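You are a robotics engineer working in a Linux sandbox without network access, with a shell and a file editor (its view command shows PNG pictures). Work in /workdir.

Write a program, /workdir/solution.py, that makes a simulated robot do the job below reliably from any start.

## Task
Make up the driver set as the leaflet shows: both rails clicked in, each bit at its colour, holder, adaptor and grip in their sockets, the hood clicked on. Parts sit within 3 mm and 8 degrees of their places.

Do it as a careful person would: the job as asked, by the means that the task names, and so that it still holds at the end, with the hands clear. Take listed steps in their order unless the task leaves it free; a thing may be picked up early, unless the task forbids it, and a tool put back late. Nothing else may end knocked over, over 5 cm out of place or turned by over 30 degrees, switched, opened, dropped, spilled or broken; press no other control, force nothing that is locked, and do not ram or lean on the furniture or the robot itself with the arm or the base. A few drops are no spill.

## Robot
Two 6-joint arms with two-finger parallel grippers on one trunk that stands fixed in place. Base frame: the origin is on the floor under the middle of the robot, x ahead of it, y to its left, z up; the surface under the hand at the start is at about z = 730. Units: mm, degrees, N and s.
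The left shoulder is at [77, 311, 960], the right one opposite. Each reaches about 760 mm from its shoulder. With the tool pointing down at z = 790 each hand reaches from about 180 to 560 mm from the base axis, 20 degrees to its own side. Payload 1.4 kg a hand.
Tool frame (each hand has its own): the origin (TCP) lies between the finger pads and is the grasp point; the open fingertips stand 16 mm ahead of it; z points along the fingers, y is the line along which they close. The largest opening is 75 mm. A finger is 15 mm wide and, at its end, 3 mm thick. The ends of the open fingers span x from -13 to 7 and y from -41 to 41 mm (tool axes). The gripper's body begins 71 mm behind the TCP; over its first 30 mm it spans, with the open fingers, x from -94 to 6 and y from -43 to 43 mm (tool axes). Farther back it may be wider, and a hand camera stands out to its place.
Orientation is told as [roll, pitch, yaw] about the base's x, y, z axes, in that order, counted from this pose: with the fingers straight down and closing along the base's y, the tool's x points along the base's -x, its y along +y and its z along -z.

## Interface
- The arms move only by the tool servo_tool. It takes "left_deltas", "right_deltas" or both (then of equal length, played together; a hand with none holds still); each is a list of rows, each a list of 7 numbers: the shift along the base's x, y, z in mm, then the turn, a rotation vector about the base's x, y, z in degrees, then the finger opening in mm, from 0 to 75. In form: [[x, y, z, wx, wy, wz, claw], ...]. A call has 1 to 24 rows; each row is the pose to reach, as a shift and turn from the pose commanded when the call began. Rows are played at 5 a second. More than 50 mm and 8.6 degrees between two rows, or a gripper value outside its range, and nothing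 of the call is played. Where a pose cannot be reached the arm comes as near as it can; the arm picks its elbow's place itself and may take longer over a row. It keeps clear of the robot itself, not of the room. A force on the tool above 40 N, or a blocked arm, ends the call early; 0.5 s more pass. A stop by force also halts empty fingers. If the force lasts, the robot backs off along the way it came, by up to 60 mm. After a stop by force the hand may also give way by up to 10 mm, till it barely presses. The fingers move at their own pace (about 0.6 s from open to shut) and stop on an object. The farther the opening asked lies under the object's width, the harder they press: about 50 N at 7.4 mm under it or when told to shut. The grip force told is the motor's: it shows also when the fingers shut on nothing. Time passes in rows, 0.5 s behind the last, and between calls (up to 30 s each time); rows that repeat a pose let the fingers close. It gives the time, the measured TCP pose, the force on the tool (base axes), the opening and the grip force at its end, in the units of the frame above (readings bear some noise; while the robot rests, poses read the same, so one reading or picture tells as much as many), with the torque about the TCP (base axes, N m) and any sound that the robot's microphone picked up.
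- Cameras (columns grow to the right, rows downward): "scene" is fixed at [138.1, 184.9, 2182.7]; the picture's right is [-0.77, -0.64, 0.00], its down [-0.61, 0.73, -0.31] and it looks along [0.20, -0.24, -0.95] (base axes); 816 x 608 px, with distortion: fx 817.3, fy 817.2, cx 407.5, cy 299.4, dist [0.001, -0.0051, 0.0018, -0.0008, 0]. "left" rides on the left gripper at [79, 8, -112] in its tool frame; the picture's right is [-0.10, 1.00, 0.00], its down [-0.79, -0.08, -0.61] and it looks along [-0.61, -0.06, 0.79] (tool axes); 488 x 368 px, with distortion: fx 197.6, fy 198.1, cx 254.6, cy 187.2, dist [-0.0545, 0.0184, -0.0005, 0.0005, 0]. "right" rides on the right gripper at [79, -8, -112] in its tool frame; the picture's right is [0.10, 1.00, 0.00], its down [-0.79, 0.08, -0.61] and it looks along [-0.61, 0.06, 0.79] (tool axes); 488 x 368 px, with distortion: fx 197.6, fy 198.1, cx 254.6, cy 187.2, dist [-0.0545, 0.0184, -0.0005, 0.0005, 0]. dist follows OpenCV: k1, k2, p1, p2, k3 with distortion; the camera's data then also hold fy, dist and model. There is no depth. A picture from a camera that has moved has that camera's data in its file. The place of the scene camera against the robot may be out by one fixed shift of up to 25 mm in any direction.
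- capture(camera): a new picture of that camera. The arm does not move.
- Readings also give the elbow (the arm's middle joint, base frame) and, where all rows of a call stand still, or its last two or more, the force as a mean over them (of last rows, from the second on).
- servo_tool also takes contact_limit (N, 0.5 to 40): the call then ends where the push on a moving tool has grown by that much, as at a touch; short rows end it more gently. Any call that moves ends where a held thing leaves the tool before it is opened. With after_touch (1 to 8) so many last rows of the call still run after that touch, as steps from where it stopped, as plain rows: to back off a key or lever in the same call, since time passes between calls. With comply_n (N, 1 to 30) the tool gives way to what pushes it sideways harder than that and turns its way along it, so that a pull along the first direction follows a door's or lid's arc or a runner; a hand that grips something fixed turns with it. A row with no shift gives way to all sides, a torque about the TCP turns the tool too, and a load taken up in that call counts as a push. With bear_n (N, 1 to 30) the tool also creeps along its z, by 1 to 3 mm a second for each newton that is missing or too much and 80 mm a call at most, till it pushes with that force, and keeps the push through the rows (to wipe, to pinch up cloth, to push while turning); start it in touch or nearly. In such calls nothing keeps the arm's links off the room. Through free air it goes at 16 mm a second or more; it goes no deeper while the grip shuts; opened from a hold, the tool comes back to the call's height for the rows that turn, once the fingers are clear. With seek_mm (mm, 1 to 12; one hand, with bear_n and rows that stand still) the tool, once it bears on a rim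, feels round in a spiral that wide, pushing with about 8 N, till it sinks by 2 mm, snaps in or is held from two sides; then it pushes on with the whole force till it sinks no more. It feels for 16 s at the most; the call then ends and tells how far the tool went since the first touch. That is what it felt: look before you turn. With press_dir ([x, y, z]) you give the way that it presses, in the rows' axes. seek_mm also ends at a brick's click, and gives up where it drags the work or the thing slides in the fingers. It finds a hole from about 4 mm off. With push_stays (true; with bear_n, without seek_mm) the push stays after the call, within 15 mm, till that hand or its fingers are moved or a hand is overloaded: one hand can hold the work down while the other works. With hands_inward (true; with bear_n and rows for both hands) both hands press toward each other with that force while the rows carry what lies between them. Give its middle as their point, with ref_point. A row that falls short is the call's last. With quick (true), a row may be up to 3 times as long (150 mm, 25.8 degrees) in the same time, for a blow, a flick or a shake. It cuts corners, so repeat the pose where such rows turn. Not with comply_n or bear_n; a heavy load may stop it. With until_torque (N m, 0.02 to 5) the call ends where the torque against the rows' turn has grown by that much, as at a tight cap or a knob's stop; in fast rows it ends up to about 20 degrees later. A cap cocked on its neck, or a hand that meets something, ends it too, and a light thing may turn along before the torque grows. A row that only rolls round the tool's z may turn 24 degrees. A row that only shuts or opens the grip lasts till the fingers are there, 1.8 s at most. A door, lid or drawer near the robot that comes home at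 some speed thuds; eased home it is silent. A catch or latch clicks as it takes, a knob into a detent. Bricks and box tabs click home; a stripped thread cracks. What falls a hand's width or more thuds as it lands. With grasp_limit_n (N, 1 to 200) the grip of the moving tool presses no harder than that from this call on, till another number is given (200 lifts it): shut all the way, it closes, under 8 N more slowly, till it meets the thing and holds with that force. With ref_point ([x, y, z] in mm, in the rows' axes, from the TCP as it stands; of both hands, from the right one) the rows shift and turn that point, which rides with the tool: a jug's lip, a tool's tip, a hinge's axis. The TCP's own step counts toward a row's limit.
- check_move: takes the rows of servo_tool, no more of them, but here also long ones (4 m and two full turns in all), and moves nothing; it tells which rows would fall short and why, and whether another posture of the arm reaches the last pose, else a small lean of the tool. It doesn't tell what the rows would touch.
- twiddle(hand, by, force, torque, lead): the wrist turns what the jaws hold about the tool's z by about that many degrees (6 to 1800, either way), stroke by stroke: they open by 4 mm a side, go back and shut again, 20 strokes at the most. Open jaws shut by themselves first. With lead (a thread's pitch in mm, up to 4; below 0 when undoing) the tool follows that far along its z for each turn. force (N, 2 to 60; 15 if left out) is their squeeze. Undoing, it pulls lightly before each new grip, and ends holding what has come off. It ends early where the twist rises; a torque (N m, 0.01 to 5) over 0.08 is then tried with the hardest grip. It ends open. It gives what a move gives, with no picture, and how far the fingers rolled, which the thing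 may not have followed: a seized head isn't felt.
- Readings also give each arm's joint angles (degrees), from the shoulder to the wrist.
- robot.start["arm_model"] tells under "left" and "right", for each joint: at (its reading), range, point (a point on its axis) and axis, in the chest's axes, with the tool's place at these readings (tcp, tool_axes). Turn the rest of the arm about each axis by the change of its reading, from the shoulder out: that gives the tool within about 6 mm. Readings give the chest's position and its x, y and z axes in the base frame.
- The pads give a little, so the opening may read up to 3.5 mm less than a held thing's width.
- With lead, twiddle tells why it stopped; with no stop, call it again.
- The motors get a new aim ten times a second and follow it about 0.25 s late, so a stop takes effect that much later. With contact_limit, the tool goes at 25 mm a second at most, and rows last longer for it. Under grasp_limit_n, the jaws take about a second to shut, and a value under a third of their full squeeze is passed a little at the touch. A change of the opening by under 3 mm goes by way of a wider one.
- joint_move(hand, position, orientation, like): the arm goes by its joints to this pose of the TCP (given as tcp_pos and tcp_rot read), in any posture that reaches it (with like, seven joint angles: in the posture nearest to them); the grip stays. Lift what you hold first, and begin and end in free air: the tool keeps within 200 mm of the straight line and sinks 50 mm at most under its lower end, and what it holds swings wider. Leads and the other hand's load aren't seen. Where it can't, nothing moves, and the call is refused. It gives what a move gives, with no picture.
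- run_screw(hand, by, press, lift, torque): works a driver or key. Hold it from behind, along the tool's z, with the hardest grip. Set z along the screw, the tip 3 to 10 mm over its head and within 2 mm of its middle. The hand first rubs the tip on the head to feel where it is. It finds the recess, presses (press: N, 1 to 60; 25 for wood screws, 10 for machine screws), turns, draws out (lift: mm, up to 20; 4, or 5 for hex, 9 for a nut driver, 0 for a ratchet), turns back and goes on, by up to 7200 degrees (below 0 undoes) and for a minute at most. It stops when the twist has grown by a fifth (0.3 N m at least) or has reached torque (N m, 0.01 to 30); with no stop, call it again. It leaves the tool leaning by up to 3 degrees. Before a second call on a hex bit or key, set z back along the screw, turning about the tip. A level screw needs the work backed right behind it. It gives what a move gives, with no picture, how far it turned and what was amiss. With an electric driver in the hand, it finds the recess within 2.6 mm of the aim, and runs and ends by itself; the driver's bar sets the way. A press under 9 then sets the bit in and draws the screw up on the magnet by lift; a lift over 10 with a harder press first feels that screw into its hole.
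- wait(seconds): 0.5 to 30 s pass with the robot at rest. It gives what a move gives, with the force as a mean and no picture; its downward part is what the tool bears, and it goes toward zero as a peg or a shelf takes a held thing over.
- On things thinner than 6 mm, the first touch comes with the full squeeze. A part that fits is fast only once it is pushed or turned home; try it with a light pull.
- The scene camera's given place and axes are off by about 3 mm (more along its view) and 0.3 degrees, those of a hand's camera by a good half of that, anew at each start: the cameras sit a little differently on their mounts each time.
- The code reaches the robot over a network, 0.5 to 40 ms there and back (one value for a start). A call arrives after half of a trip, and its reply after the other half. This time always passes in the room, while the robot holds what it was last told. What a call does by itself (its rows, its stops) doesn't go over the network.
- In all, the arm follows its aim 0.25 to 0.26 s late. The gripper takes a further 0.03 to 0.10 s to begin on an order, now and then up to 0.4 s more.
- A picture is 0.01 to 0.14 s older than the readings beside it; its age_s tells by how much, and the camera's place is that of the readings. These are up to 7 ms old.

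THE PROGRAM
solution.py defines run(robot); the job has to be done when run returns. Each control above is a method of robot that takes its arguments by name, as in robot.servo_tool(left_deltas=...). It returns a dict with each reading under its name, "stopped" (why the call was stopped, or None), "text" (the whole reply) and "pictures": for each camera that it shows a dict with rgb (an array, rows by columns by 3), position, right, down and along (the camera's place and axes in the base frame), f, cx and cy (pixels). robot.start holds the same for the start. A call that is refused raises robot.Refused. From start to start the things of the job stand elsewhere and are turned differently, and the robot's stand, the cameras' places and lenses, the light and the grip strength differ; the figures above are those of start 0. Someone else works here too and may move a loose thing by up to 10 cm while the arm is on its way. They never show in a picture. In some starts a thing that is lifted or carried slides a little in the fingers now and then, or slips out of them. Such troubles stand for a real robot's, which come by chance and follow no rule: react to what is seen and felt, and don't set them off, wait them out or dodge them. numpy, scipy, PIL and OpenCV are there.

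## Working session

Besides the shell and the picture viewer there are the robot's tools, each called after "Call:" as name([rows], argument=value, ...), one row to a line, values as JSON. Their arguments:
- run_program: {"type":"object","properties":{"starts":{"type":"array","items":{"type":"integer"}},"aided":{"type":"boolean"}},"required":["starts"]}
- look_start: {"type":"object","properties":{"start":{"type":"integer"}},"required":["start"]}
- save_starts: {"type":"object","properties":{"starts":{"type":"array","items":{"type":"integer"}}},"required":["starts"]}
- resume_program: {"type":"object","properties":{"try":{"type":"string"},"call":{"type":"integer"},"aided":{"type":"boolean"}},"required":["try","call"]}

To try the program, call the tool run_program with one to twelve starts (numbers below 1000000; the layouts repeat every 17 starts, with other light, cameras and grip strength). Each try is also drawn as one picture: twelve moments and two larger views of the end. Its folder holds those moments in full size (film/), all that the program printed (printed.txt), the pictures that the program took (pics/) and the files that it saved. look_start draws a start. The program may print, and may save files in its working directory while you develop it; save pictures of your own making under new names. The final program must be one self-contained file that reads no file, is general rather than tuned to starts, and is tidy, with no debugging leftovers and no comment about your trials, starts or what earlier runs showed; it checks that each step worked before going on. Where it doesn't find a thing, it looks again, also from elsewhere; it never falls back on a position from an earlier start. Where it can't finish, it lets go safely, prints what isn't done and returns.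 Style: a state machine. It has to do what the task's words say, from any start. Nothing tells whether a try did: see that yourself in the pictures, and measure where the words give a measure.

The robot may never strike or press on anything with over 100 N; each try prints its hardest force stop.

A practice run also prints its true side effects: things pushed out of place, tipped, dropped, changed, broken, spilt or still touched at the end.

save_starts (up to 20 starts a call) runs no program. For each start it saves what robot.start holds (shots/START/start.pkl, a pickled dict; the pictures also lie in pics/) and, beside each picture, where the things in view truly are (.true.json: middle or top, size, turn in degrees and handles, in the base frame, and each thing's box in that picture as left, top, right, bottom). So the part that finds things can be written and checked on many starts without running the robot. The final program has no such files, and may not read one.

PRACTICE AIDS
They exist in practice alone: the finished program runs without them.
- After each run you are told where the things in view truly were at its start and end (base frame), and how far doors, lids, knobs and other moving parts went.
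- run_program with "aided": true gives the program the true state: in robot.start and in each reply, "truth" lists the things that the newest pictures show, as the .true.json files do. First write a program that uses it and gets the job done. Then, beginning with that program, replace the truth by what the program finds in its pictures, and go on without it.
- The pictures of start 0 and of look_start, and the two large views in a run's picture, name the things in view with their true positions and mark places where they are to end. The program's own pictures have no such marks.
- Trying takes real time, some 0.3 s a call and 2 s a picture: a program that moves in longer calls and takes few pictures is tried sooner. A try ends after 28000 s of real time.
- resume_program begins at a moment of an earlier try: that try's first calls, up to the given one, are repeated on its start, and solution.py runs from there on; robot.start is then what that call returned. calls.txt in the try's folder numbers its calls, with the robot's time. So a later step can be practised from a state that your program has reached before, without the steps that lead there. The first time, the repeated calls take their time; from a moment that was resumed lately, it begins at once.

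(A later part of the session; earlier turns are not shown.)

```bash
cd /workdir; cat src/30_vision.py src/32_relief.py
```

```text
# ---------------------------------------------------------------------------------------------
# Vision: the edges of the models are matched to the edges in a picture.
# ---------------------------------------------------------------------------------------------

TAP = 0.5                                   # spacing of the readings across an edge, px
TAPS = (np.arange(16) - 7.5) * TAP
NEAR = 15.0                                 # nothing closer to a camera is looked at
GAMMA = 2.2                                 # of the cameras


def slope_filter(count, blur):
    """Takes readings across an edge to their blurred slope."""
    gaps = (np.arange(count - 1)[:, None] - np.arange(count - 1)[None, :]) * TAP
    smooth = np.exp(-0.5 * (gaps / blur) ** 2) * TAP / (blur * np.sqrt(2 * np.pi))
    return (smooth @ np.diff(np.eye(count), axis=0) / TAP).astype(np.float32)


def as_light(colours):
    """Runs of colours as amounts of light, in which a lens blurs evenly, on about their own scale."""
    level = colours.mean(axis=(-2, -1), keepdims=True) + 8
    return level / GAMMA * ((colours + 8) / level) ** GAMMA


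class View:
    """An undistorted picture. Its camera sits at mount on a carrier (a tool) whose pose is frame."""

    def __init__(self, picture, frame=None, mount=None):
        lens = np.array([[picture["f"], 0, picture["cx"]], [0, picture.get("fy", picture["f"]), picture["cy"]],
                         [0, 0, 1]])
        rows, columns = picture["rgb"].shape[:2]
        self.f, self.centre = float(picture["f"]), np.array([picture["cx"] + 16.0, picture["cy"] + 12.0])
        plain = np.array([[self.f, 0, self.centre[0]], [0, self.f, self.centre[1]], [0, 0, 1]])
        mx, my = cv2.initUndistortRectifyMap(lens, np.asarray(picture.get("dist", np.zeros(5)), float), None,
                                             plain, (columns + 32, rows + 24), cv2.CV_32FC1)
        self.image = cv2.remap(picture["rgb"].astype(np.float32), mx, my, cv2.INTER_CUBIC,
                               borderMode=cv2.BORDER_REPLICATE).clip(0, 255)
        self.valid = (mx > 4) & (my > 4) & (mx < columns - 5) & (my < rows - 5)
        self.frame = camera_pose(picture) if frame is None else frame
        self.mount = np.eye(4) if mount is None else mount
        self.play, self.blurred = None, {}

    @property
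    def camera(self):
        return self.frame @ self.mount

    def fixed(self):
        view = copy.copy(self)
        view.play = None
        return view

    def placing(self, body):
        """The pose of a body in the camera's frame."""
        return inverse(self.mount if body.on_hand else self.camera) @ body.frame

    def pixels(self, points):
        return points[..., :2] / np.maximum(points[..., 2:], NEAR) * self.f + self.centre

    def project(self, points):
        return self.pixels(carry(inverse(self.camera), points))

    def inside(self, pixels):
        at = np.clip(np.round(pixels), 0, np.array(self.valid.shape[::-1]) - 1).astype(int)
        return self.valid[at[..., 1], at[..., 0]]

    def read(self, pixels, image=None):
        grid = pixels.astype(np.float32)
        return cv2.remap(self.image if image is None else image, grid[..., 0], grid[..., 1], cv2.INTER_LINEAR,
                         borderMode=cv2.BORDER_REPLICATE)

    def slopes(self, blur):
        """The picture's slopes to the right and downward, scaled so that a clear edge has length 1."""
        if blur not in self.blurred:
            soft = cv2.GaussianBlur(self.image, (0, 0), blur)
            both = np.dstack([cv2.Sobel(soft, cv2.CV_32F, 1, 0), cv2.Sobel(soft, cv2.CV_32F, 0, 1)]) / 8
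            size = np.sqrt(np.sum(both ** 2, axis=2, keepdims=True))
            self.blurred[blur] = both / (size + 7.0 / blur) * self.valid[..., None]
        return self.blurred[blur]

    def ground(self, pixels, height):
        """Where the rays of these pixels meet a level plane."""
        flat = (np.asarray(pixels, float) - self.centre) / self.f
        rays = np.concatenate([flat, np.ones(flat.shape[:-1] + (1,))], -1) @ self.camera[:3, :3].T
        return self.camera[:3, 3] + rays * (height - self.camera[2, 3]) / rays[..., 2:]

    def cast(self, bodies, pixels):
        """What the models show at these pixels: colour, depth, the body's number and its trust."""
        u, v = pixels.reshape(-1, 2).T.astype(np.float32)
        rays = np.c_[(u - self.centre[0]) / self.f, (v - self.centre[1]) / self.f, np.ones(len(u))]
        colour = np.tile(np.float32(UNKNOWN), (len(u), 1))
        depth, owner, trust = np.full(len(u), 1e5), np.full(len(u), -1), np.ones(len(u))
        for number, body in enumerate(bodies):
            placing = self.placing(body)
            eye, up = inverse(placing)[:3, 3], self.camera[2, :3] @ placing[:3, :3]
            corners = carry(placing, body.shape.corners)
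            drawn, first = self.pixels(corners), body.shape.first_corner
            low, high = np.minimum.reduceat(drawn, first), np.maximum.reduceat(drawn, first)
            cut = np.minimum.reduceat(corners[:, 2], first) < NEAR
            low[cut], high[cut] = -1e5, 1e5
            wanted = ((np.maximum.reduceat(corners[:, 2], first) > NEAR) & (low[:, 0] < u.max())
                      & (high[:, 0] > u.min()) & (low[:, 1] < v.max()) & (high[:, 1] > v.min()))
            for k in np.flatnonzero(wanted):
                piece = body.shape.pieces[k]
                near = np.flatnonzero((u > low[k, 0]) & (u < high[k, 0]) & (v > low[k, 1]) & (v < high[k, 1]))
                if not len(near):
                    continue
                rate = (piece.normals @ placing[:3, :3].T) @ rays[near].T + 1e-12
                reach = (piece.offsets - piece.normals @ eye)[:, None] / rate
                entries = np.where(rate < 0, reach, -1e9)
                entry = entries.max(0)
                hit = (entry < np.where(rate > 0, reach, 1e9).min(0)) & (entry > 0) & (entry < depth[near])
                near = near[hit]
                lit = (piece.normals @ up).clip(0)[entries[:, hit].argmax(0)]
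                colour[near] = np.c_[1 - lit, lit] @ piece.colours
                depth[near], owner[near], trust[near] = entry[hit], number, piece.trust
        size = pixels.shape[:-1]
        return colour.reshape(size + (3,)), depth.reshape(size), owner.reshape(size), trust.reshape(size)


def camera_pose(picture):
    axes = np.column_stack([picture["right"], picture["down"], picture["along"]])
    return pose(picture["position"], Rotation.from_matrix(axes).as_matrix())


class Edges:
    """Points on the model edges that a view should show, with the change of colour across each."""

    def __init__(self, view, bodies, spacing=3.0):
        found = [self.along_edges(view, body, spacing) + (number,) for number, body in enumerate(bodies)
                 if body.used]
        local, seen, across, weight = (np.concatenate([f[k] for f in found]) for k in range(4))
        owner = np.concatenate([np.full(len(f[0]), f[4]) for f in found])
        keep = np.zeros(len(local), bool)
        slope = np.zeros((len(local), len(TAPS) - 1, 3), np.float32)
        pixels = view.pixels(seen)
        if len(local):
            colour, depth, shown, trust = view.cast(bodies, pixels[:, None] + TAPS[:, None] * across[:, None])
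            gap = np.abs(depth[:, 7:9] - seen[:, 2:]) < 1.0 + 2.0 * seen[:, 2:] / view.f
            keep = (gap & (shown[:, 7:9] == owner[:, None])).any(1) & (trust[:, 3:-3].min(1) > 0)
            keep &= np.linalg.norm(colour[:, 7] - colour[:, 8], axis=1) > 12
            slope = slope_filter(len(TAPS), 0.9) @ as_light(colour)
            slope *= np.exp(-0.5 * ((TAPS[1:] - TAP / 2) / 1.6) ** 2).astype(np.float32)[:, None]
        self.local, self.pixels, self.across = local[keep], pixels[keep], across[keep]
        self.weight, self.owner, self.slope = weight[keep], owner[keep], slope[keep]

    @staticmethod
    def along_edges(view, body, spacing):
        shape, placing = body.shape, view.placing(body)
        facing = (shape.normals @ inverse(placing)[:3, 3] > shape.offsets)[shape.faces]
        ends = carry(placing, shape.ends)
        drawn = (facing[:, 0] != facing[:, 1]) | (shape.sharp & facing[:, 0])
        drawn &= (shape.trust > 0) & (ends[:, :, 2].max(1) > NEAR)
        ends, trust = ends[drawn], shape.trust[drawn]
        run = ends[:, 1] - ends[:, 0]
        for k in (0, 1):
            behind = ends[:, k, 2] < NEAR
            ends[behind, k] += run[behind] * ((NEAR - ends[behind, k, 2]) / run[behind, 2])[:, None]
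        flat = view.pixels(ends)
        span = np.linalg.norm(flat[:, 1] - flat[:, 0], axis=1)
        gap = np.where(span > 150, 2.5 * spacing, spacing)
        counts = np.diff(np.floor(np.r_[0, np.cumsum(span / gap)] + 0.5)).astype(int)
        edge = np.repeat(np.arange(len(span)), counts)
        share = (np.arange(len(edge)) - np.repeat(np.cumsum(counts) - counts, counts) + 0.5) / counts[edge]
        near, far = (1 - share) / ends[edge, 0, 2], share / ends[edge, 1, 2]
        seen = (ends[edge, 0] * near[:, None] + ends[edge, 1] * far[:, None]) / (near + far)[:, None]
        across = unit(flat[:, 1] - flat[:, 0])[edge][:, ::-1] * [1, -1]
        keep = view.inside(view.pixels(seen))
        return carry(inverse(placing), seen[keep]), seen[keep], across[keep], trust[edge][keep]

    def match(self, view, reach):
        """For each point: how far across its edge the picture shows it, and how alike (0 to 1)."""
        steps = int(round(reach / TAP))
        line = (np.arange(len(TAPS) + 2 * steps) - 7.5 - steps) * TAP
        colour = view.read(self.pixels[:, None] + line[:, None] * self.across[:, None])
        slope = slope_filter(len(line), 0.5) @ as_light(colour)
        windows = np.lib.stride_tricks.sliding_window_view(slope, len(TAPS) - 1, axis=1)
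        wanted = self.slope / np.linalg.norm(self.slope, axis=(1, 2), keepdims=True)
        answer = np.einsum("nsct,ntc->ns", windows, wanted)
        taper = np.exp(-0.5 * ((TAPS[1:] - TAP / 2) / 2.2) ** 2)
        power = np.einsum("nsct,t->ns", windows ** 2, taper)
        floor = 4.0 + 0.12 * np.linalg.norm(self.slope, axis=(1, 2))[:, None]
        alike = answer / np.sqrt(power + floor ** 2)
        peaks = (answer[:, 1:-1] >= answer[:, :-2]) & (answer[:, 1:-1] >= answer[:, 2:])
        liking = np.where(peaks, alike[:, 1:-1] - 0.12 * (np.arange(1 - steps, steps) / steps) ** 2, -1)
        best, rows = liking.argmax(1) + 1, np.arange(len(liking))
        left, middle, right = (answer[rows, best + k] for k in (-1, 0, 1))
        fine = np.clip((right - left) / np.maximum(2 * (2 * middle - left - right), 1e-6), -0.5, 0.5)
        return (best - steps + fine) * TAP, np.where(liking.max(1) > -1, alike[rows, best], 0).clip(0, 1)

    def motion(self, view, bodies, free):
        """Where the points are drawn now, and how they move in the picture with each free pose."""
        seen = np.zeros((len(self.local), 3))
        moves = np.zeros((len(self.local), 3, 6 * len(free)))
        for number, body in enumerate(bodies):
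            rows = np.flatnonzero(self.owner == number)
            if not len(rows):
                continue
            seen[rows] = carry(view.placing(body), self.local[rows])
            placed = carry(body.frame, self.local[rows])
            back = (view.mount if body.on_hand else view.camera)[:3, :3].T
            for k, item in enumerate(free):
                if item is body or (item is view and not body.on_hand):
                    arm = np.radians(placed - item.frame[:3, 3])
                    spin = np.stack([np.cross(axis, arm) for axis in np.eye(3)], axis=2)
                    both = np.concatenate([np.broadcast_to(np.eye(3), spin.shape), spin], axis=2)
                    moves[rows, :, 6 * k:6 * k + 6] = back @ both * (1 if item is body else -1)
        depth = np.maximum(seen[:, 2], NEAR)[:, None, None]
        return view.pixels(seen), view.f * (moves[:, :2] - seen[:, :2, None] / depth * moves[:, 2:]) / depth


def stiffness(play):
    """Weights of a pose's prior, from six spreads or from a full matrix of weights."""
    play = np.asarray(play, float)
    return np.diag(1 / play ** 2) if play.ndim == 1 else play


def fit(views, bodies, reaches=(4.0, 2.0), priors=None):
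    """Moves the free views and bodies till the models' edges lie on those of the pictures."""
    free = [item for item in views + bodies if item.play is not None]
    priors = priors or {}
    priors = [priors.get(item, item.frame) for item in free]
    held = np.zeros((6 * len(free),) * 2)
    for k, item in enumerate(free):
        held[6 * k:6 * k + 6, 6 * k:6 * k + 6] = stiffness(item.play)
    normal = held
    for reach in reaches:
        found = []
        for view in views:
            edges = Edges(view, bodies)
            if len(edges.local):
                offset, alike = edges.match(view, reach)
                found.append((view, edges, np.sum(edges.pixels * edges.across, axis=1) + offset, alike))
        tally = np.zeros((len(bodies), 2))
        for width in np.linspace(reach + 0.5, max(0.4 * reach, 1.0), 4):
            normal = held.copy()
            pull = held @ np.concatenate([step_between(i.frame, p) for i, p in zip(free, priors)] or [[]])
            tally[:] = 0
            for view, edges, target, alike in found:
                pixels, moves = edges.motion(view, bodies, free)
                slope = np.einsum("nc,nck->nk", edges.across, moves)
                miss = target - np.sum(pixels * edges.across, axis=1)
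                good = np.clip((alike - 0.35) / 0.4, 0, 1)
                weight = edges.weight * good * np.clip(1 - (miss / width) ** 2, 0, 1) ** 2 / (0.5 * width) ** 2
                normal += slope.T @ (slope * weight[:, None])
                pull += slope.T @ (miss * weight)
                np.add.at(tally, edges.owner, edges.weight[:, None] * np.c_[np.ones(len(miss)),
                                                                            good * (np.abs(miss) < 1.0)])
            if free:
                for item, step in zip(free, np.linalg.solve(normal, pull).reshape(-1, 6)):
                    item.frame = nudged(item.frame, step)
    for body, (seen, matched) in zip(bodies, tally):
        body.seen, body.match = seen, matched / max(seen, 1e-6)
    if free:
        spread = np.linalg.inv(normal)
        for k, item in enumerate(free):
            item.spread = spread[6 * k:6 * k + 6, 6 * k:6 * k + 6]


def edge_score(slopes, edges, pixels):
    """For each guess of where the edge points are drawn: how well the picture agrees, up to 1."""
    wanted = unit(edges.slope.sum(1))
    wanted = np.c_[wanted * edges.across[:, :1], wanted * edges.across[:, 1:]] * edges.weight[:, None]
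    at = np.clip(pixels + 0.5, 0, np.array(slopes.shape[1::-1]) - 1).astype(np.int32)
    there = slopes.reshape(-1, 6)[at[..., 1] * slopes.shape[1] + at[..., 0]]
    return there.reshape(len(at), -1) @ wanted.ravel().astype(np.float32) / edges.weight.sum()


def search(view, bodies, item, rounds=(4.0, 2.5, 1.5), seed=0):
    """Tries many poses of one view or body within its play and keeps the one that fits best."""
    edges = Edges(view, bodies, spacing=6.0 if item is view else 2.5)
    if len(edges.local) < 8:
        return
    pixels, moves = edges.motion(view, bodies, [item])
    moves = moves.reshape(-1, 6).astype(np.float32)
    held = stiffness(item.play)
    chance = np.random.default_rng(seed)
    centre, scatter = np.zeros(6), np.linalg.inv(held) * 1.5
    for blur in rounds:
        slopes = view.slopes(blur)
        for _ in range(2):
            steps = np.vstack([centre, chance.multivariate_normal(centre, scatter, 500)])
            drawn = pixels.astype(np.float32) + (steps.astype(np.float32) @ moves.T).reshape(len(steps), -1, 2)
            score = edge_score(slopes, edges, drawn) - 0.002 * np.sum(steps @ held * steps, axis=1)
            best = steps[np.argsort(-score)[:20]]
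            centre, scatter = best[0], np.cov(best.T) + 0.05 * scatter
    item.frame = nudged(item.frame, centre)


def sweep(view, bodies, body, frames, blur):
    """Puts a body at that one of the frames at which its edges fit the picture best, and tells how well."""
    edges, slopes = Edges(view, bodies, spacing=6.0), view.slopes(blur)
    if not len(edges.local):
        return 0.0
    scores = np.concatenate([edge_score(slopes, edges, view.pixels(carry_each(inverse(view.camera) @ some, edges.local)))
                             for some in np.array_split(frames, len(frames) // 1000 + 1)])
    body.frame = frames[scores.argmax()]
    return scores.max()


# ---------------------------------------------------------------------------------------------
# Free room: a map of heights, and the hand as a cloud of points.
# ---------------------------------------------------------------------------------------------

TIP, TIP_HALF, TIP_THICK = 16.2, 7.3, 3.5   # a fingertip: ahead of the TCP, half its width, its thickness
TRUNK = 200.0, 850.0                        # how far forward and how high the robot's stand is kept clear
MARGINS = ((1, 0.2), (3, 2.5), (9, 8.0), (20, 18.0))        # grades of clearance: sideways, upward


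class Relief:
    """How high things stand around the board, as it is and widened by each grade of clearance."""

    def __init__(self, board, bodies):
        self.corner = np.r_[board.frame[:2, 3] - (400, 750), 0]
        self.height = np.full((850, 1500), board.frame[2, 3] - BOARD_THICK, np.float32)
        self.height[:max(int(TRUNK[0] - self.corner[0]), 0)] = TRUNK[1]
        for body in bodies:
            for piece in body.shape.bulk:
                self.add(piece, shifted(body.frame, -self.corner))
        grown, done, self.grades = self.height, 0, []
        for sideways, upward in MARGINS:
            size = (2 * (sideways - done) + 1,) * 2
            grown = cv2.dilate(grown, cv2.getStructuringElement(cv2.MORPH_ELLIPSE if sideways < 10 else 0, size))
            self.grades.append(grown + np.float32(upward))
            done = sideways
        self.grades = np.array(self.grades)

    def add(self, piece, frame):
        corners = carry(frame, piece.corners)
        low = np.clip(np.floor(corners[:, :2].min(0)), 0, self.height.shape).astype(int)
        high = np.clip(np.ceil(corners[:, :2].max(0)) + 1, 0, self.height.shape).astype(int)
        if (high <= low).any():
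            return
        covered = np.zeros(high - low, np.uint8)
        cv2.fillConvexPoly(covered, cv2.convexHull(np.int32((corners[:, 1::-1] - low[::-1]) * 8)), 1, cv2.LINE_8, 3)
        x, y = np.ogrid[low[0]:high[0], low[1]:high[1]]
        top = np.full(covered.shape, corners[:, 2].max())
        for normal, offset in zip(piece.normals @ frame[:3, :3].T, piece.offsets):
            if normal[2] > 0.3:
                top = np.minimum(top, (offset + normal @ frame[:3, 3] - normal[0] * x - normal[1] * y) / normal[2])
        patch = self.height[low[0]:high[0], low[1]:high[1]]
        np.maximum(patch, top, out=patch, where=covered > 0, casting="unsafe")

    def cells(self, points):
        at = np.clip(points[..., :2] - np.float32(self.corner[:2] - 0.5), 0, np.float32(self.height.shape) - 1)
        return at[..., 0].astype(np.int32), at[..., 1].astype(np.int32)

    def under(self, points):
        return self.height[self.cells(points)]

    def touches(self, points, grade):
        """Which points lack the clearance of their grade."""
        return points[..., 2] < self.grades[(grade, *self.cells(points))]

    def laid(self, part, frame):
        """The pose in which a part comes to rest from this one, lowered and tipped."""
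        points, centre = carry(frame, part.shape.skin), carry(frame, part.middle)
        points = points[points[:, 2] < min(centre[2], points[:, 2].min() + 12)]
        rise, to_x, to_y = linprog([1, 0, 0], -np.c_[np.ones(len(points)), points[:, :2] - centre[:2]],
                                   points[:, 2] - self.under(points), bounds=[(None, None), (-0.5, 0.5), (-0.5, 0.5)]).x
        return nudged(pose(centre), np.r_[0, 0, rise, np.degrees([to_y, -to_x, 0])]) @ pose(-centre) @ frame


def hand_cloud():
    """Points on the shut hand, how each moves with the opening, and the grade of clearance it needs."""
    points, sides, grades = [], [], []
    depths, fars, thicks = (-44.5, -12.2, 0, 10, TIP), (-60, -28.3, -17, -8.5, -TIP_HALF), (21.3, 7.3, 5, 3.6, TIP_THICK)
    for side, z in itertools.product((1, -1), (TIP, 12, 7, 2, -4, -12, -22, -33, -44.5)):
        far, thick = np.interp(z, depths, fars), np.interp(z, depths, thicks)
        across = np.linspace(TIP_HALF, far, 4 if z > 0 else 5)
        ring = [(x, side * thick, z) for x in across] + [(x, 0, z) for x in across[[0, -1]]]
        points, sides, grades = points + ring, sides + [side / 2] * len(ring), grades + [int(z < -5)] * len(ring)
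    body = [(x, y, z) for x, y, z in lattice(np.linspace(-94, 8, 6), np.linspace(-46, 46, 5), (-64, -100))
            if abs(y) > 40 or abs(x + 43) > 45]
    body += [(50 * np.cos(a) - 44, 50 * np.sin(a), z) for a, z in lattice(np.arange(8) * np.pi / 4, (-140, -190, -240))]
    body += [(79, 0, -112) + turn(-EY * 37.6) @ corner for corner in lattice((-17, 17), (-25, 0, 25), (-22, 3))]
    body += [(25, 0, -145), (55, 0, -135)]
    return (np.float32(points + body), np.float32(np.outer(sides + [0] * len(body), EY)),
            np.array(grades + [2] * len(body)))


HAND, HAND_SPREAD, HAND_GRADES = hand_cloud()


def hand_at(tools, openings):
    """The hand's cloud at each of these poses and openings."""
    return carry_each(tools, HAND + np.float32(openings).reshape(-1, 1, 1) * HAND_SPREAD)


def upward(tool):
    """The way out of a grasp: as steep as can be in the plane of the pads."""
    return unit(EZ - tool[2, 1] * tool[:3, 1])


def opened(tools, gap):
    """Where a hand with sloping jaws has to be so that its lower finger stays put as they open."""
    return shifted(tools, gap * np.clip(tools[..., 2:3, 1] / 0.25, -1, 1) * tools[..., :3, 1])
```

```bash
cd /workdir; cat src/34_kinds.py src/36_finder.py
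```

```text
# ---------------------------------------------------------------------------------------------
# The parts: how each kind can lie, be held and go into its place.
# ---------------------------------------------------------------------------------------------

def jaws_at(point, axes, drop):
    """The tool's pose when its pads hold a point and their lowest corner is that far below it."""
    x, _, z = -upward(pose(axes=axes)) @ axes
    pad = 4.4 * x
    return pose(point - axes @ (pad, 0, (TIP * z + TIP_HALF * abs(x) - drop - pad * x) / z), axes)


class Grasps:
    """Ways to hold a part: the tool's pose on it, the jaws' width, a cost, whether the part may be seated
    so, and whether this is one of the plain ways that are reckoned with for taking it anew."""

    def __init__(self, rows):
        self.rows = list(rows)
        self.tools, self.widths, self.costs, self.final, self.plain = (np.array(column) for column in zip(*self.rows))

    def only(self, chosen):
        return Grasps(itertools.compress(self.rows, chosen))


class Part(Body):
    """A loose thing. In the case its foot goes to seat, passing the rim of its place at the height entry."""

    def __init__(self, name, shape, seat, entry):
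        super().__init__(shape, None)
        self.name, self.seat, self.entry = name, pose(seat, turn(-90 * EZ)), entry
        self.middle, self.span = np.array([0, 0, shape.cloud[:, 2].max() / 2]), np.ptp(shape.cloud[:, 0])
        self.found = self.seated = self.askew = self.keyed = self.racked = False
        self.anchor = self.rail = self.lead_in = self.lost_at = None
        self.misses, self.rivals, self.tries, self.searches = [], [], 0, 0
        self.free_shape = self.held_shape = shape

    @property
    def centre(self):
        return carry(self.frame, self.middle)

    def set_held(self, held):
        self.on_hand, self.shape = held, self.held_shape if held else self.free_shape

    def held_by(self, tool, final):
        """The grasp that the jaws end in when they shut at this pose on the part."""
        frame = self.squared(inverse(tool))
        return inverse(frame), self.breadth(frame), 0.0, final, False


class Peg(Part):
    """A round part that is held at its waist. lead_in: how far a six-sided foot goes in at any turn."""

    def __init__(self, name, shape, seat, entry, width, waist, lead_in=None):
        super().__init__(name, shape, seat, entry)
        self.width, self.waist, self.lead_in = width, waist, lead_in
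        self.weights = np.array([1, 1, 0.25, 0.25, 0.25, 0.12 if lead_in else 0.02])
        self.lying = pose((-waist, 0, width / 2), turn(90 * EY))
        self.rests = [(np.eye(4), [0]), (self.lying, range(0, 360, 10))]

    def resting_play(self, frame, shift, spin):
        return np.array([shift, shift, 0.1, 0.3, 0.3, 0.01 if frame[2, 2] > 0.9 else spin])

    def doubles(self, frame):
        """This resting pose and those that look much like it."""
        flipped = frame @ pose((0, 0, 2 * self.waist), turn(180 * EX))
        return [frame] if frame[2, 2] > 0.9 else [frame, flipped]

    def breadth(self, frame):
        return self.width

    def seats(self):
        """Turns about its axis at which it may go in."""
        return level_poses([(0, 0, 0)], range(0, 360, 60 if self.keyed else 20))

    def stages(self):
        """Poses in which it can rest, each with a pose from which it comes to rest so when it is let go."""
        return [(np.eye(4), np.eye(4)), (self.lying, self.lying)]

    def grasps(self):
        rows, radius = [], self.width / 2
        for heading, lean, drop in lattice(range(0, 360, 15), (-10, 0, 10, 20, 30, 40, 50), (9.5, 5.5)):
            tool = jaws_at((0, 0, self.waist), tool_axes(heading, lean), drop)
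            rows.append((tool, self.width, 0.8 * (drop < 7), lean >= 0, drop > 7))
        for heading, lean, tilt, floor in lattice((0, 180), (-37, -33, -29, -25, -15, 0, 15, 25, 33, 38),
                                                  (0, 15, -15), (0.5, 2.8)):
            drop = (radius - floor - (radius + TIP_THICK) * abs(np.sin(np.radians(tilt)))) / np.cos(np.radians(tilt))
            if drop > 2.4:
                tool = jaws_at((0, 0, radius), turn(EX * tilt) @ tool_axes(heading, lean), drop)
                rows.append((inverse(self.lying) @ tool, self.width, 0.5 + max(5 - drop, 0), False, tilt == 0))
        return Grasps(rows)

    def squared(self, frame):
        """A pose in the hand, made such as the shut jaws leave it."""
        waist, axis = carry(frame, (0, 0, self.waist)), frame[:3, 2]
        axes = turn(np.degrees(np.cross(axis, unit(axis * (1, 0, 1))))) @ frame[:3, :3]
        return pose(waist * (1, 0, 1) - axes[:, 2] * self.waist, axes)


class Block(Part):
    """A long box that is held across its width. floor: how far above its foot the fingers have to end."""

    def __init__(self, name, shape, seat, entry, size, floor, rolls=(0,)):
        super().__init__(name, shape, seat, entry)
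        self.size, self.width, self.floor = size, size[1], floor
        self.weights = np.array([1, 0.8, 0.25, size[0] / 250, 0.3, size[0] / 140])
        self.rolls, self.faces = rolls, [self.rolled(roll) for roll in rolls]
        self.rests = [(face, np.arange(0, 360, 500 / size[0])) for face in self.faces[:2]]

    def rolled(self, angle):
        """Its pose on a floor when it is rolled about its length."""
        cos, sin = np.abs(turn(EX * angle)[1:, 1])
        axes = turn(EX * angle)
        return pose(EZ * (self.size[1] * sin + self.size[2] * cos) / 2 - axes @ self.middle, axes)

    def resting_play(self, frame, shift, spin):
        return np.array([shift, shift, 0.1, 0.1, 0.1, spin * 50 / self.size[0]])

    def doubles(self, frame):
        """This resting pose and those that look much like it."""
        frames = np.array([frame @ pose(self.middle, turn(EX * roll)) @ pose(-self.middle) for roll in self.rolls])
        lows = carry_each(frames, self.shape.cloud)[..., 2].min(1)
        return shifted(frames, np.outer(lows[0] - lows, EZ))

    def breadth(self, frame):
        """How wide it is between the jaws at this pose in the hand."""
        return self.size[1 + int(abs(frame[1, 2]) > abs(frame[1, 1]))]

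    def seats(self):
        return level_poses([(0, 0, 0)], (0, 180))

    def stages(self):
        tipping = [(self.rolled(roll), self.rolled(roll + lean)) for roll, lean in itertools.product(self.rolls, (34, -34))
                   if len(self.rolls) > 1 and roll * lean >= 0 and roll != 180]
        return [(face, face) for face in self.faces] + tipping

    def grasps(self):
        rows, leans = [], (-12, 0, 10, 20, 28, 35) + (42,) * (self.size[2] < 30)
        for face in self.faces:
            upright = face is self.faces[0]
            wide, high = self.size[1:] if upright else self.size[:0:-1]
            level = {self.floor: 0.0, max(high - 26, 3.0): 0.0} if upright else {3.0: 0.0, high - 6.0: 0.7}
            for tilt in (0, 8, -8, 15, -15, 21, -21, 26, -26, 30, -30, 34, -34, 37, -37, 40, -40):
                cos, sin, side = np.cos(np.radians(tilt)), np.sin(np.radians(tilt)), np.copysign(0.5, tilt)
                ends = level if tilt == 0 else {max(high - (wide * abs(sin) + 11) / cos - 2, 0.4): 1.0}
                for (floor, cost), heading, lean, along in itertools.product(
                        ends.items(), (0, 180), leans, (0, 9, -9, 18, -18, 33, -33)):
                    near = np.array([along, -side * wide, floor + TIP_THICK * abs(sin)])
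                    rise = high - near[2]
                    width, overlap = wide * cos + rise * abs(sin), rise * cos - wide * abs(sin)
                    if overlap > 1.0 and width < 69:
                        tipped = turn(EX * tilt)
                        point = near + tipped @ (0, side * width, 4)
                        tool = jaws_at(point, tipped @ tool_axes(heading, lean), 4)
                        rows.append((inverse(face) @ tool, width, cost + (along / 24) ** 2 + 12 * sin ** 2 + 8 / overlap,
                                     upright and floor >= self.floor and abs(along) < 20,
                                     tilt == 0 and abs(along) in (0, 18 * (upright and floor >= self.floor))))
        return Grasps(rows)

    def squared(self, frame):
        """A pose in the hand, made such as the shut jaws leave it."""
        across = frame[:3, 1 + int(abs(frame[1, 2]) > abs(frame[1, 1]))]
        axes = turn(unit(np.cross(across, EY * across[1])) * angle_between(across, EY * across[1])) @ frame[:3, :3]
        return pose(carry(frame, self.middle) * (1, 0, 1) - axes @ self.middle, axes)


def set_of_parts():
    """The parts in the leaflet's order."""
    parts = [Block("rail", rail_shape(), (RAIL_X, y, PLATE), 5.1, (88, 16, 14), 7.0, (0, 90, -90, 180)) for y in (47, -47)]
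    parts += [Peg(name + " bit", bit_shape(COLOURS[name]), (RAIL_X, y, 8), 12, 12, 31, 3) for name, y in BIT_PLACES.items()]
    parts.append(Peg("holder", holder_shape(), (SOCKET_X, 60, PLATE), 13, 12, 38, 2))
    for number, (bit, colours) in enumerate(zip(parts[2:], COLOURS.values())):
        bit.rail, bit.held_shape = parts[number // 4], held_bit_shape(colours)
    for peg in parts[2:]:
        peg.racked = True
    return parts + [Peg("adaptor", adaptor_shape(), (SOCKET_X, 0, PLATE), 13, 13, 29, 2),
                    Peg("grip", grip_shape(), (SOCKET_X, -60, PLATE), 11.6, 20, 26),
                    Block("hood", hood_shape(), (LIP_X, 0, PLATE), 6.2, (200, 58, 60), 34.0)]


# ---------------------------------------------------------------------------------------------
# Finding parts: first by colours that nothing known explains, then by their edges.
# ---------------------------------------------------------------------------------------------

SIGHT, CLOSE_SIGHT = 300.0, 250.0           # how far off a part is made out on open ground, and among other things
LEANING_PLAY = np.array([2, 2, 1, 3, 3, 3])
LENIENT = np.float32([0.7, 0.55, 0.55, 0.55])       # a part's colours are less sure than the background's


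def tones(colours):
    """Colours as brightness and tint, scaled so that 1 is a plain difference."""
    colours = np.float32(colours) + 10
    total = colours.sum(-1, keepdims=True)
    return np.concatenate([np.log(total) / 0.4, colours / total / 0.035], -1)


def apart(these, those):
    gap = these - those
    return np.sqrt(np.einsum("...c,...c->...", gap, gap))


class Finder:
    """What one view shows besides the known bodies, of which the board is the first."""

    def __init__(self, view, bodies, ground):
        self.view, self.bodies, self.ground, self.top = view, list(bodies), ground, bodies[0].frame[2, 3]
        self.holes = bodies[0].frame @ level_poses([hole + (0,) for hole in RACK_HOLES + STAND_HOLES], [-90])
        rows, columns = view.valid.shape
        self.grid = np.stack(np.meshgrid(np.arange(0, columns, 2.0), np.arange(0, rows, 2.0)), -1)
        drawn, _, owner, _ = view.cast(bodies, self.grid)
        soft = cv2.GaussianBlur(view.image, (0, 0), 0.7)
        coarse, valid = soft[::2, ::2], view.valid[::2, ::2]
        wood = valid & (np.abs(drawn - WOOD) < 1).all(-1)
        gain = np.median(coarse[wood], axis=0) / WOOD if wood.sum() > 300 else np.ones(3)
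        table = valid & (owner < 0) & (apart(tones(coarse / gain), tones(UNKNOWN)) < 2)
        if table.sum() > 300:
            drawn[owner < 0] = np.median(coarse[table], axis=0) / gain
        self.tones, self.unlikes = tones(soft / gain), {}
        self.gain = gain  #D
        self.odd = apart(self.tones, tones(cv2.medianBlur(np.uint8(soft), 61) / gain))
        expected = tones(np.pad(drawn.repeat(2, 0).repeat(2, 1), ((2, 2), (2, 2), (0, 0)), "edge"))
        for down, right in itertools.product((0, 2, 4), repeat=2):
            self.odd = np.minimum(self.odd, apart(self.tones, expected[down:down + rows, right:right + columns]))
        self.open = view.valid & ~self.widened(np.isin(owner, [k for k, body in enumerate(bodies) if body.on_hand]))
        self.odd[self.widened(np.isin(owner, [k for k, body in enumerate(bodies)
                                              if isinstance(body, Part) and body.shape.bulk == body.shape.pieces]))] = 0
        self.known = Edges(view, bodies, 2.0)
        offset, alike = self.known.match(view, 2.0)
        self.confirmed = (alike > 0.6) & (np.abs(offset) < 1.2)

    def widened(self, mask):
        """A mask on the coarse grid, as one on the picture with a small rim."""
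        rows, columns = self.view.valid.shape
        return cv2.dilate(np.uint8(mask), np.ones((3, 3))).repeat(2, 0).repeat(2, 1)[:rows, :columns] > 0

    def unlike(self, colour):
        if tuple(colour) not in self.unlikes:
            self.unlikes[tuple(colour)] = apart(self.tones * LENIENT, tones(colour) * LENIENT).clip(0.6)
        return self.unlikes[tuple(colour)]

    def speaks_for(self, piece):
        """How much each pixel speaks for this piece. A thin red one shows only as a line of its tint."""
        if np.ptp(piece.corners, axis=0).min() < 2.5:
            line = cv2.morphologyEx(self.tones[..., 1] - self.tones[..., 2], cv2.MORPH_TOPHAT, np.ones((7, 7)))
            return cv2.dilate(3 * line * (self.odd > 0.25) - 1, np.ones((3, 3)))
        return np.minimum(self.odd, 2.5) - np.minimum(self.unlike(piece.colours[0]), self.unlike(piece.colours[-1]))

    def evidence(self, part):
        """Points inside the part, their pieces and weights, and each piece's picture of what speaks for it."""
        pieces = [piece for piece in part.shape.pieces if piece.trust > 0.5 and np.ptp(piece.corners, axis=0).min() > 1]
        samples = [piece.samples() for piece in pieces]
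        which = np.repeat(np.arange(len(pieces)), [len(points) for points in samples])
        weights = np.array([1.0 + (np.ptp(piece.corners, axis=0)[:2].min() > 11) for piece in pieces])[which]
        maps = np.clip([self.speaks_for(piece) for piece in pieces], -1, 1.5) * self.open
        return np.vstack(samples), which, weights / weights.sum(), maps

    def likeness(self, evidence, frames):
        """How well the colours fit the part at each frame, as far as it is in sight."""
        points, which, weights, maps = evidence
        pixels = self.view.pixels(carry_each(inverse(self.view.camera) @ frames, points))
        at = np.clip(pixels + 0.5, 0, np.float32(self.open.shape[::-1]) - 1).astype(np.int32)
        return maps[which, at[..., 1], at[..., 0]] @ weights / (self.open[at[..., 1], at[..., 0]] @ weights).clip(0.6)

    def guesses(self, part, evidence, floors):
        """The part in each of its rests at each pixel that has its colours."""
        points, which, weights, maps = evidence
        main = np.bincount(which, weights).argmax()
        anchor = points[which == main].mean(0)
        strength = cv2.blur(maps[main].clip(0), (5, 5))[::2, ::2]
        rays = self.view.ground(self.grid, self.top + anchor[2] / 2) - self.view.camera[:3, 3]
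        strength[(np.linalg.norm(rays, axis=-1) > SIGHT + 25) | (rays @ self.view.camera[:3, 2] < 0)] = 0
        pixels = self.grid[strength > max(0.15, np.sort(strength, axis=None)[-600])]
        for (rest, headings), (floor, within) in itertools.product(part.rests, floors):
            held = carry(rest, anchor)
            places = self.view.ground(pixels, self.top + floor + held[2]) - EZ * held[2]
            places = places[np.abs(self.ground.under(places) - self.top - floor) < within]
            for some in np.array_split(places, len(places) * len(headings) // 4000 + 1) if len(places) else []:
                yield level_poses(some, headings) @ shifted(rest, -held * (1, 1, 0))

    @staticmethod
    def around(part, frame, count, shift, spin):
        """Poses spread evenly about this one: shifted on the floor and, if that shows, turned."""
        centre = carry(frame, part.middle)
        steps = (2 * qmc.Halton(3, scramble=False).random(count) - 1) * (shift, shift, spin * (np.ptp(part.rests[0][1]) > 0
                                                                                         or frame[2, 2] < 0.9))
        turns = pose(centre) @ level_poses([(0, 0, 0)], steps[:, 2]) @ pose(-centre)
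        return shifted(turns @ frame, steps * (1, 1, 0))

    def leaning(self, part, frame):
        """The poses near this one in which the part would lean on uneven ground and that fit the edges best."""
        trial = Body(part.shape, frame)
        for count, shift, spin in ((110, 13, 14), (50, 4, 5)):
            level = nudged(trial.frame, np.r_[0, 0, 0, np.degrees(np.cross(trial.frame[:3, :3] @ frame[2, :3], EZ))])
            laid = np.array([self.ground.laid(part, some) for some in self.around(part, level, count, shift, spin)])
            laid = laid[laid[:, 2, :3] @ frame[2, :3] < 0.999]
            if not len(laid):
                return []
            trial.frame = laid[len(laid) // 2]
            sweep(self.view, [trial], trial, laid, 1.5)
        return part.doubles(trial.frame)

    def settle(self, part, start, evidence, in_hole=False, askew=False):
        """Fits the part from this pose and tells the merit of the fit."""
        trial = Body(part.shape, start, LEANING_PLAY if askew else part.resting_play(start, 0.7 if in_hole else 3, 6))
        scene = [body.backdrop() for body in self.bodies] + [trial]
        if not in_hole:
            search(self.view, scene, trial, rounds=(2.0, 1.2))
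        fit([self.view], scene, (2.5, 1.5))
        cloud, trial.centre = carry(trial.frame, part.shape.cloud), carry(trial.frame, part.middle)
        trial.in_hole, trial.askew, trial.rivals = in_hole, askew, []
        trial.among = not in_hole and self.ground.under(cloud[cloud[:, 2] < cloud[:, 2].min() + 5]).max() > self.top + 4
        trial.colour = self.likeness(evidence, trial.frame[None])[0]
        drop = 0 if in_hole else np.abs(carry(self.ground.laid(part, trial.frame), part.shape.cloud) - cloud)[:, 2].mean()
        oddity = 0.08 * askew + 0.05 * (1 - start[2, 2]) + np.clip((drop - 1.5) / 10, 0, 0.45)
        trial.merit = trial.match + min(len(evidence[0]) / 50, 0.5) * np.clip(trial.colour, in_hole - 1, 1) - oddity
        trial.rank = trial.merit + 0.3 * np.log1p(trial.seen * trial.match)
        trial.credible = self.credible(part, trial)
        return trial

    def credible(self, part, trial):
        """Whether the fit is good, near and in plain sight, and the edges that it would hide are hidden indeed."""
        cloud = carry(trial.frame, part.shape.cloud)
        pixels = np.clip(self.view.project(cloud) + 0.5, 0, np.array(self.open.shape[::-1]) - 1).astype(int)
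        trial.sight = self.open[pixels[:, 1], pixels[:, 0]].mean()
        reach = length(cloud.mean(0) - self.view.camera[:3, 3])
        hidden = np.all([self.view.cast([trial], self.known.pixels + side * self.known.across)[2] == 0
                         for side in (-2, 2)], axis=0) if len(self.confirmed) else []
        trial.through = 0 if trial.in_hole else self.confirmed[hidden].sum() / (np.sum(hidden) + 4 + trial.seen / 10)
        trial.reach = reach  #D
        if trial.among and (trial.through > 0.25 or reach > CLOSE_SIGHT or trial.seen < 20):
            return False
        return (trial.sight > 0.7 and (trial.through < 0.35 or trial.match > 0.8) and reach < SIGHT and trial.seen > 8
                and trial.match > 0.25 + min(trial.seen, 100) / 300 and trial.merit > 0.7)

    def in_holes(self, part):
        """The best fit of a part in the holes of the racks."""
        if not part.lead_in:
            return None
        evidence, near = self.evidence(part), self.view.inside(self.view.project(self.holes[:, :3, 3]))
        scores = np.where(near, self.likeness(evidence, self.holes), -9)
        enough = 0.2 if len(evidence[0]) > 15 else -2           # few points tell nothing against it
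        trials = [self.settle(part, hole, evidence, True) for hole in self.holes[scores > enough]]
        return max((trial for trial in trials if trial.credible), key=lambda trial: trial.merit, default=None)

    def candidates(self, part, evidence, anywhere):
        """Poses at the places that have the part's colours, with a score for colours and edges."""
        batches = list(self.guesses(part, evidence, [(-BOARD_THICK, 2), (0, 4)] + [(9, 6)] * anywhere))
        if not batches:
            return
        frames, scores = np.concatenate(batches), np.concatenate([self.likeness(evidence, some) for some in batches])
        centres, others = carry_each(frames, [part.middle])[:, 0], [body.backdrop() for body in self.bodies[:2]]
        for _ in range(50 if anywhere else 20):
            k = scores.argmax()
            if scores[k] < 0.12:
                break
            trial = Body(part.shape, frames[k])
            edges = sweep(self.view, others + [trial], trial, self.around(part, frames[k], 300, 7, 12), 1.5)
            yield edges + 0.25 * min(self.likeness(evidence, trial.frame[None])[0], 1), trial.frame
            alike = (np.abs(frames[:, 2, 2] - frames[k, 2, 2]) < 0.5) | isinstance(part, Block)
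            scores[alike & (np.linalg.norm(centres - centres[k], axis=1) < 14)] = -1

    def fits_on_floors(self, part, evidence, anywhere):
        """Fits from the best candidates; near uneven ground also askew."""
        ranked = sorted(self.candidates(part, evidence, anywhere), key=lambda pair: -pair[0])
        for score, frame in ranked[:6 if anywhere else 3]:
            if score < 0.6 * ranked[0][0]:
                break
            trials = [self.settle(part, start, evidence) for start in part.doubles(frame)]
            cloud = carry(frame, part.shape.cloud)
            floor = cloud[:, 2].min()
            around = self.ground.under(cloud[cloud[:, 2] < floor + 5, None] + lattice((-8, 0, 8), (-8, 0, 8), [0]))
            if np.abs(around - floor).max() > 4 and 0.3 < max(trial.match for trial in trials) < 0.85:
                trials += [self.settle(part, start, evidence, askew=True) for start in self.leaning(part, frame)]
            yield from trials

    def on_floors(self, part, anywhere=False):
        """The best fit of a part on the table or the board, or also on what stands there.
        Its rivals, the poses that fit nearly as well, are tried first in the next view, each with its handicap."""
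        if part.racked and not anywhere:
            return None
        evidence = self.evidence(part)
        trials = [self.settle(part, frame, evidence, askew=askew) for frame, askew, _ in part.rivals]
        for trial, (*_, handicap) in zip(trials, part.rivals):
            trial.rank += (0.6 - handicap) / 2
        if not any(trial.credible and trial.match > 0.68 for trial in trials):
            trials += self.fits_on_floors(part, evidence, anywhere)
        trials.sort(key=lambda trial: -trial.rank)
        best = next((trial for trial in trials if trial.credible and (anywhere or not trial.among)), None)
        near = [trial for trial in trials if best and length(trial.centre - best.centre) < 30]
        if not near or near[0] is not best:
            return None
        for trial in near:
            if trial.rank > best.rank - 0.6 and len(best.rivals) < 8 and all(
                    length(step_between(trial.frame, rival[0])) > 8 for rival in best.rivals):
                best.rivals.append((trial.frame, trial.askew, best.rank - trial.rank))
        return best

    def assign(self, parts, sought=None):
        """The parts that this view shows, each with its fit. The surest has the first claim to a place."""
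        parts = list(parts)
        for spot in (self.in_holes, lambda part: self.on_floors(part, part is sought)):
            fits = {part: spot(part) for part in parts}
            while any(fits.values()):
                part = max((part for part in fits if fits[part]), key=lambda part: fits[part].merit)
                best = fits.pop(part)
                parts.remove(part)
                yield part, best
                covered = self.widened(self.view.cast([best], self.grid)[2] == 0)
                self.odd[covered] = 0
                self.bodies.append(best)
                self.holes = self.holes[np.linalg.norm(self.holes[:, :3, 3] - best.frame[:3, 3], axis=1) > 4]
                for other, trial in fits.items():
                    if trial and covered[self.widened(self.view.cast([trial], self.grid)[2] == 0)].any():
                        fits[other] = spot(other)
```

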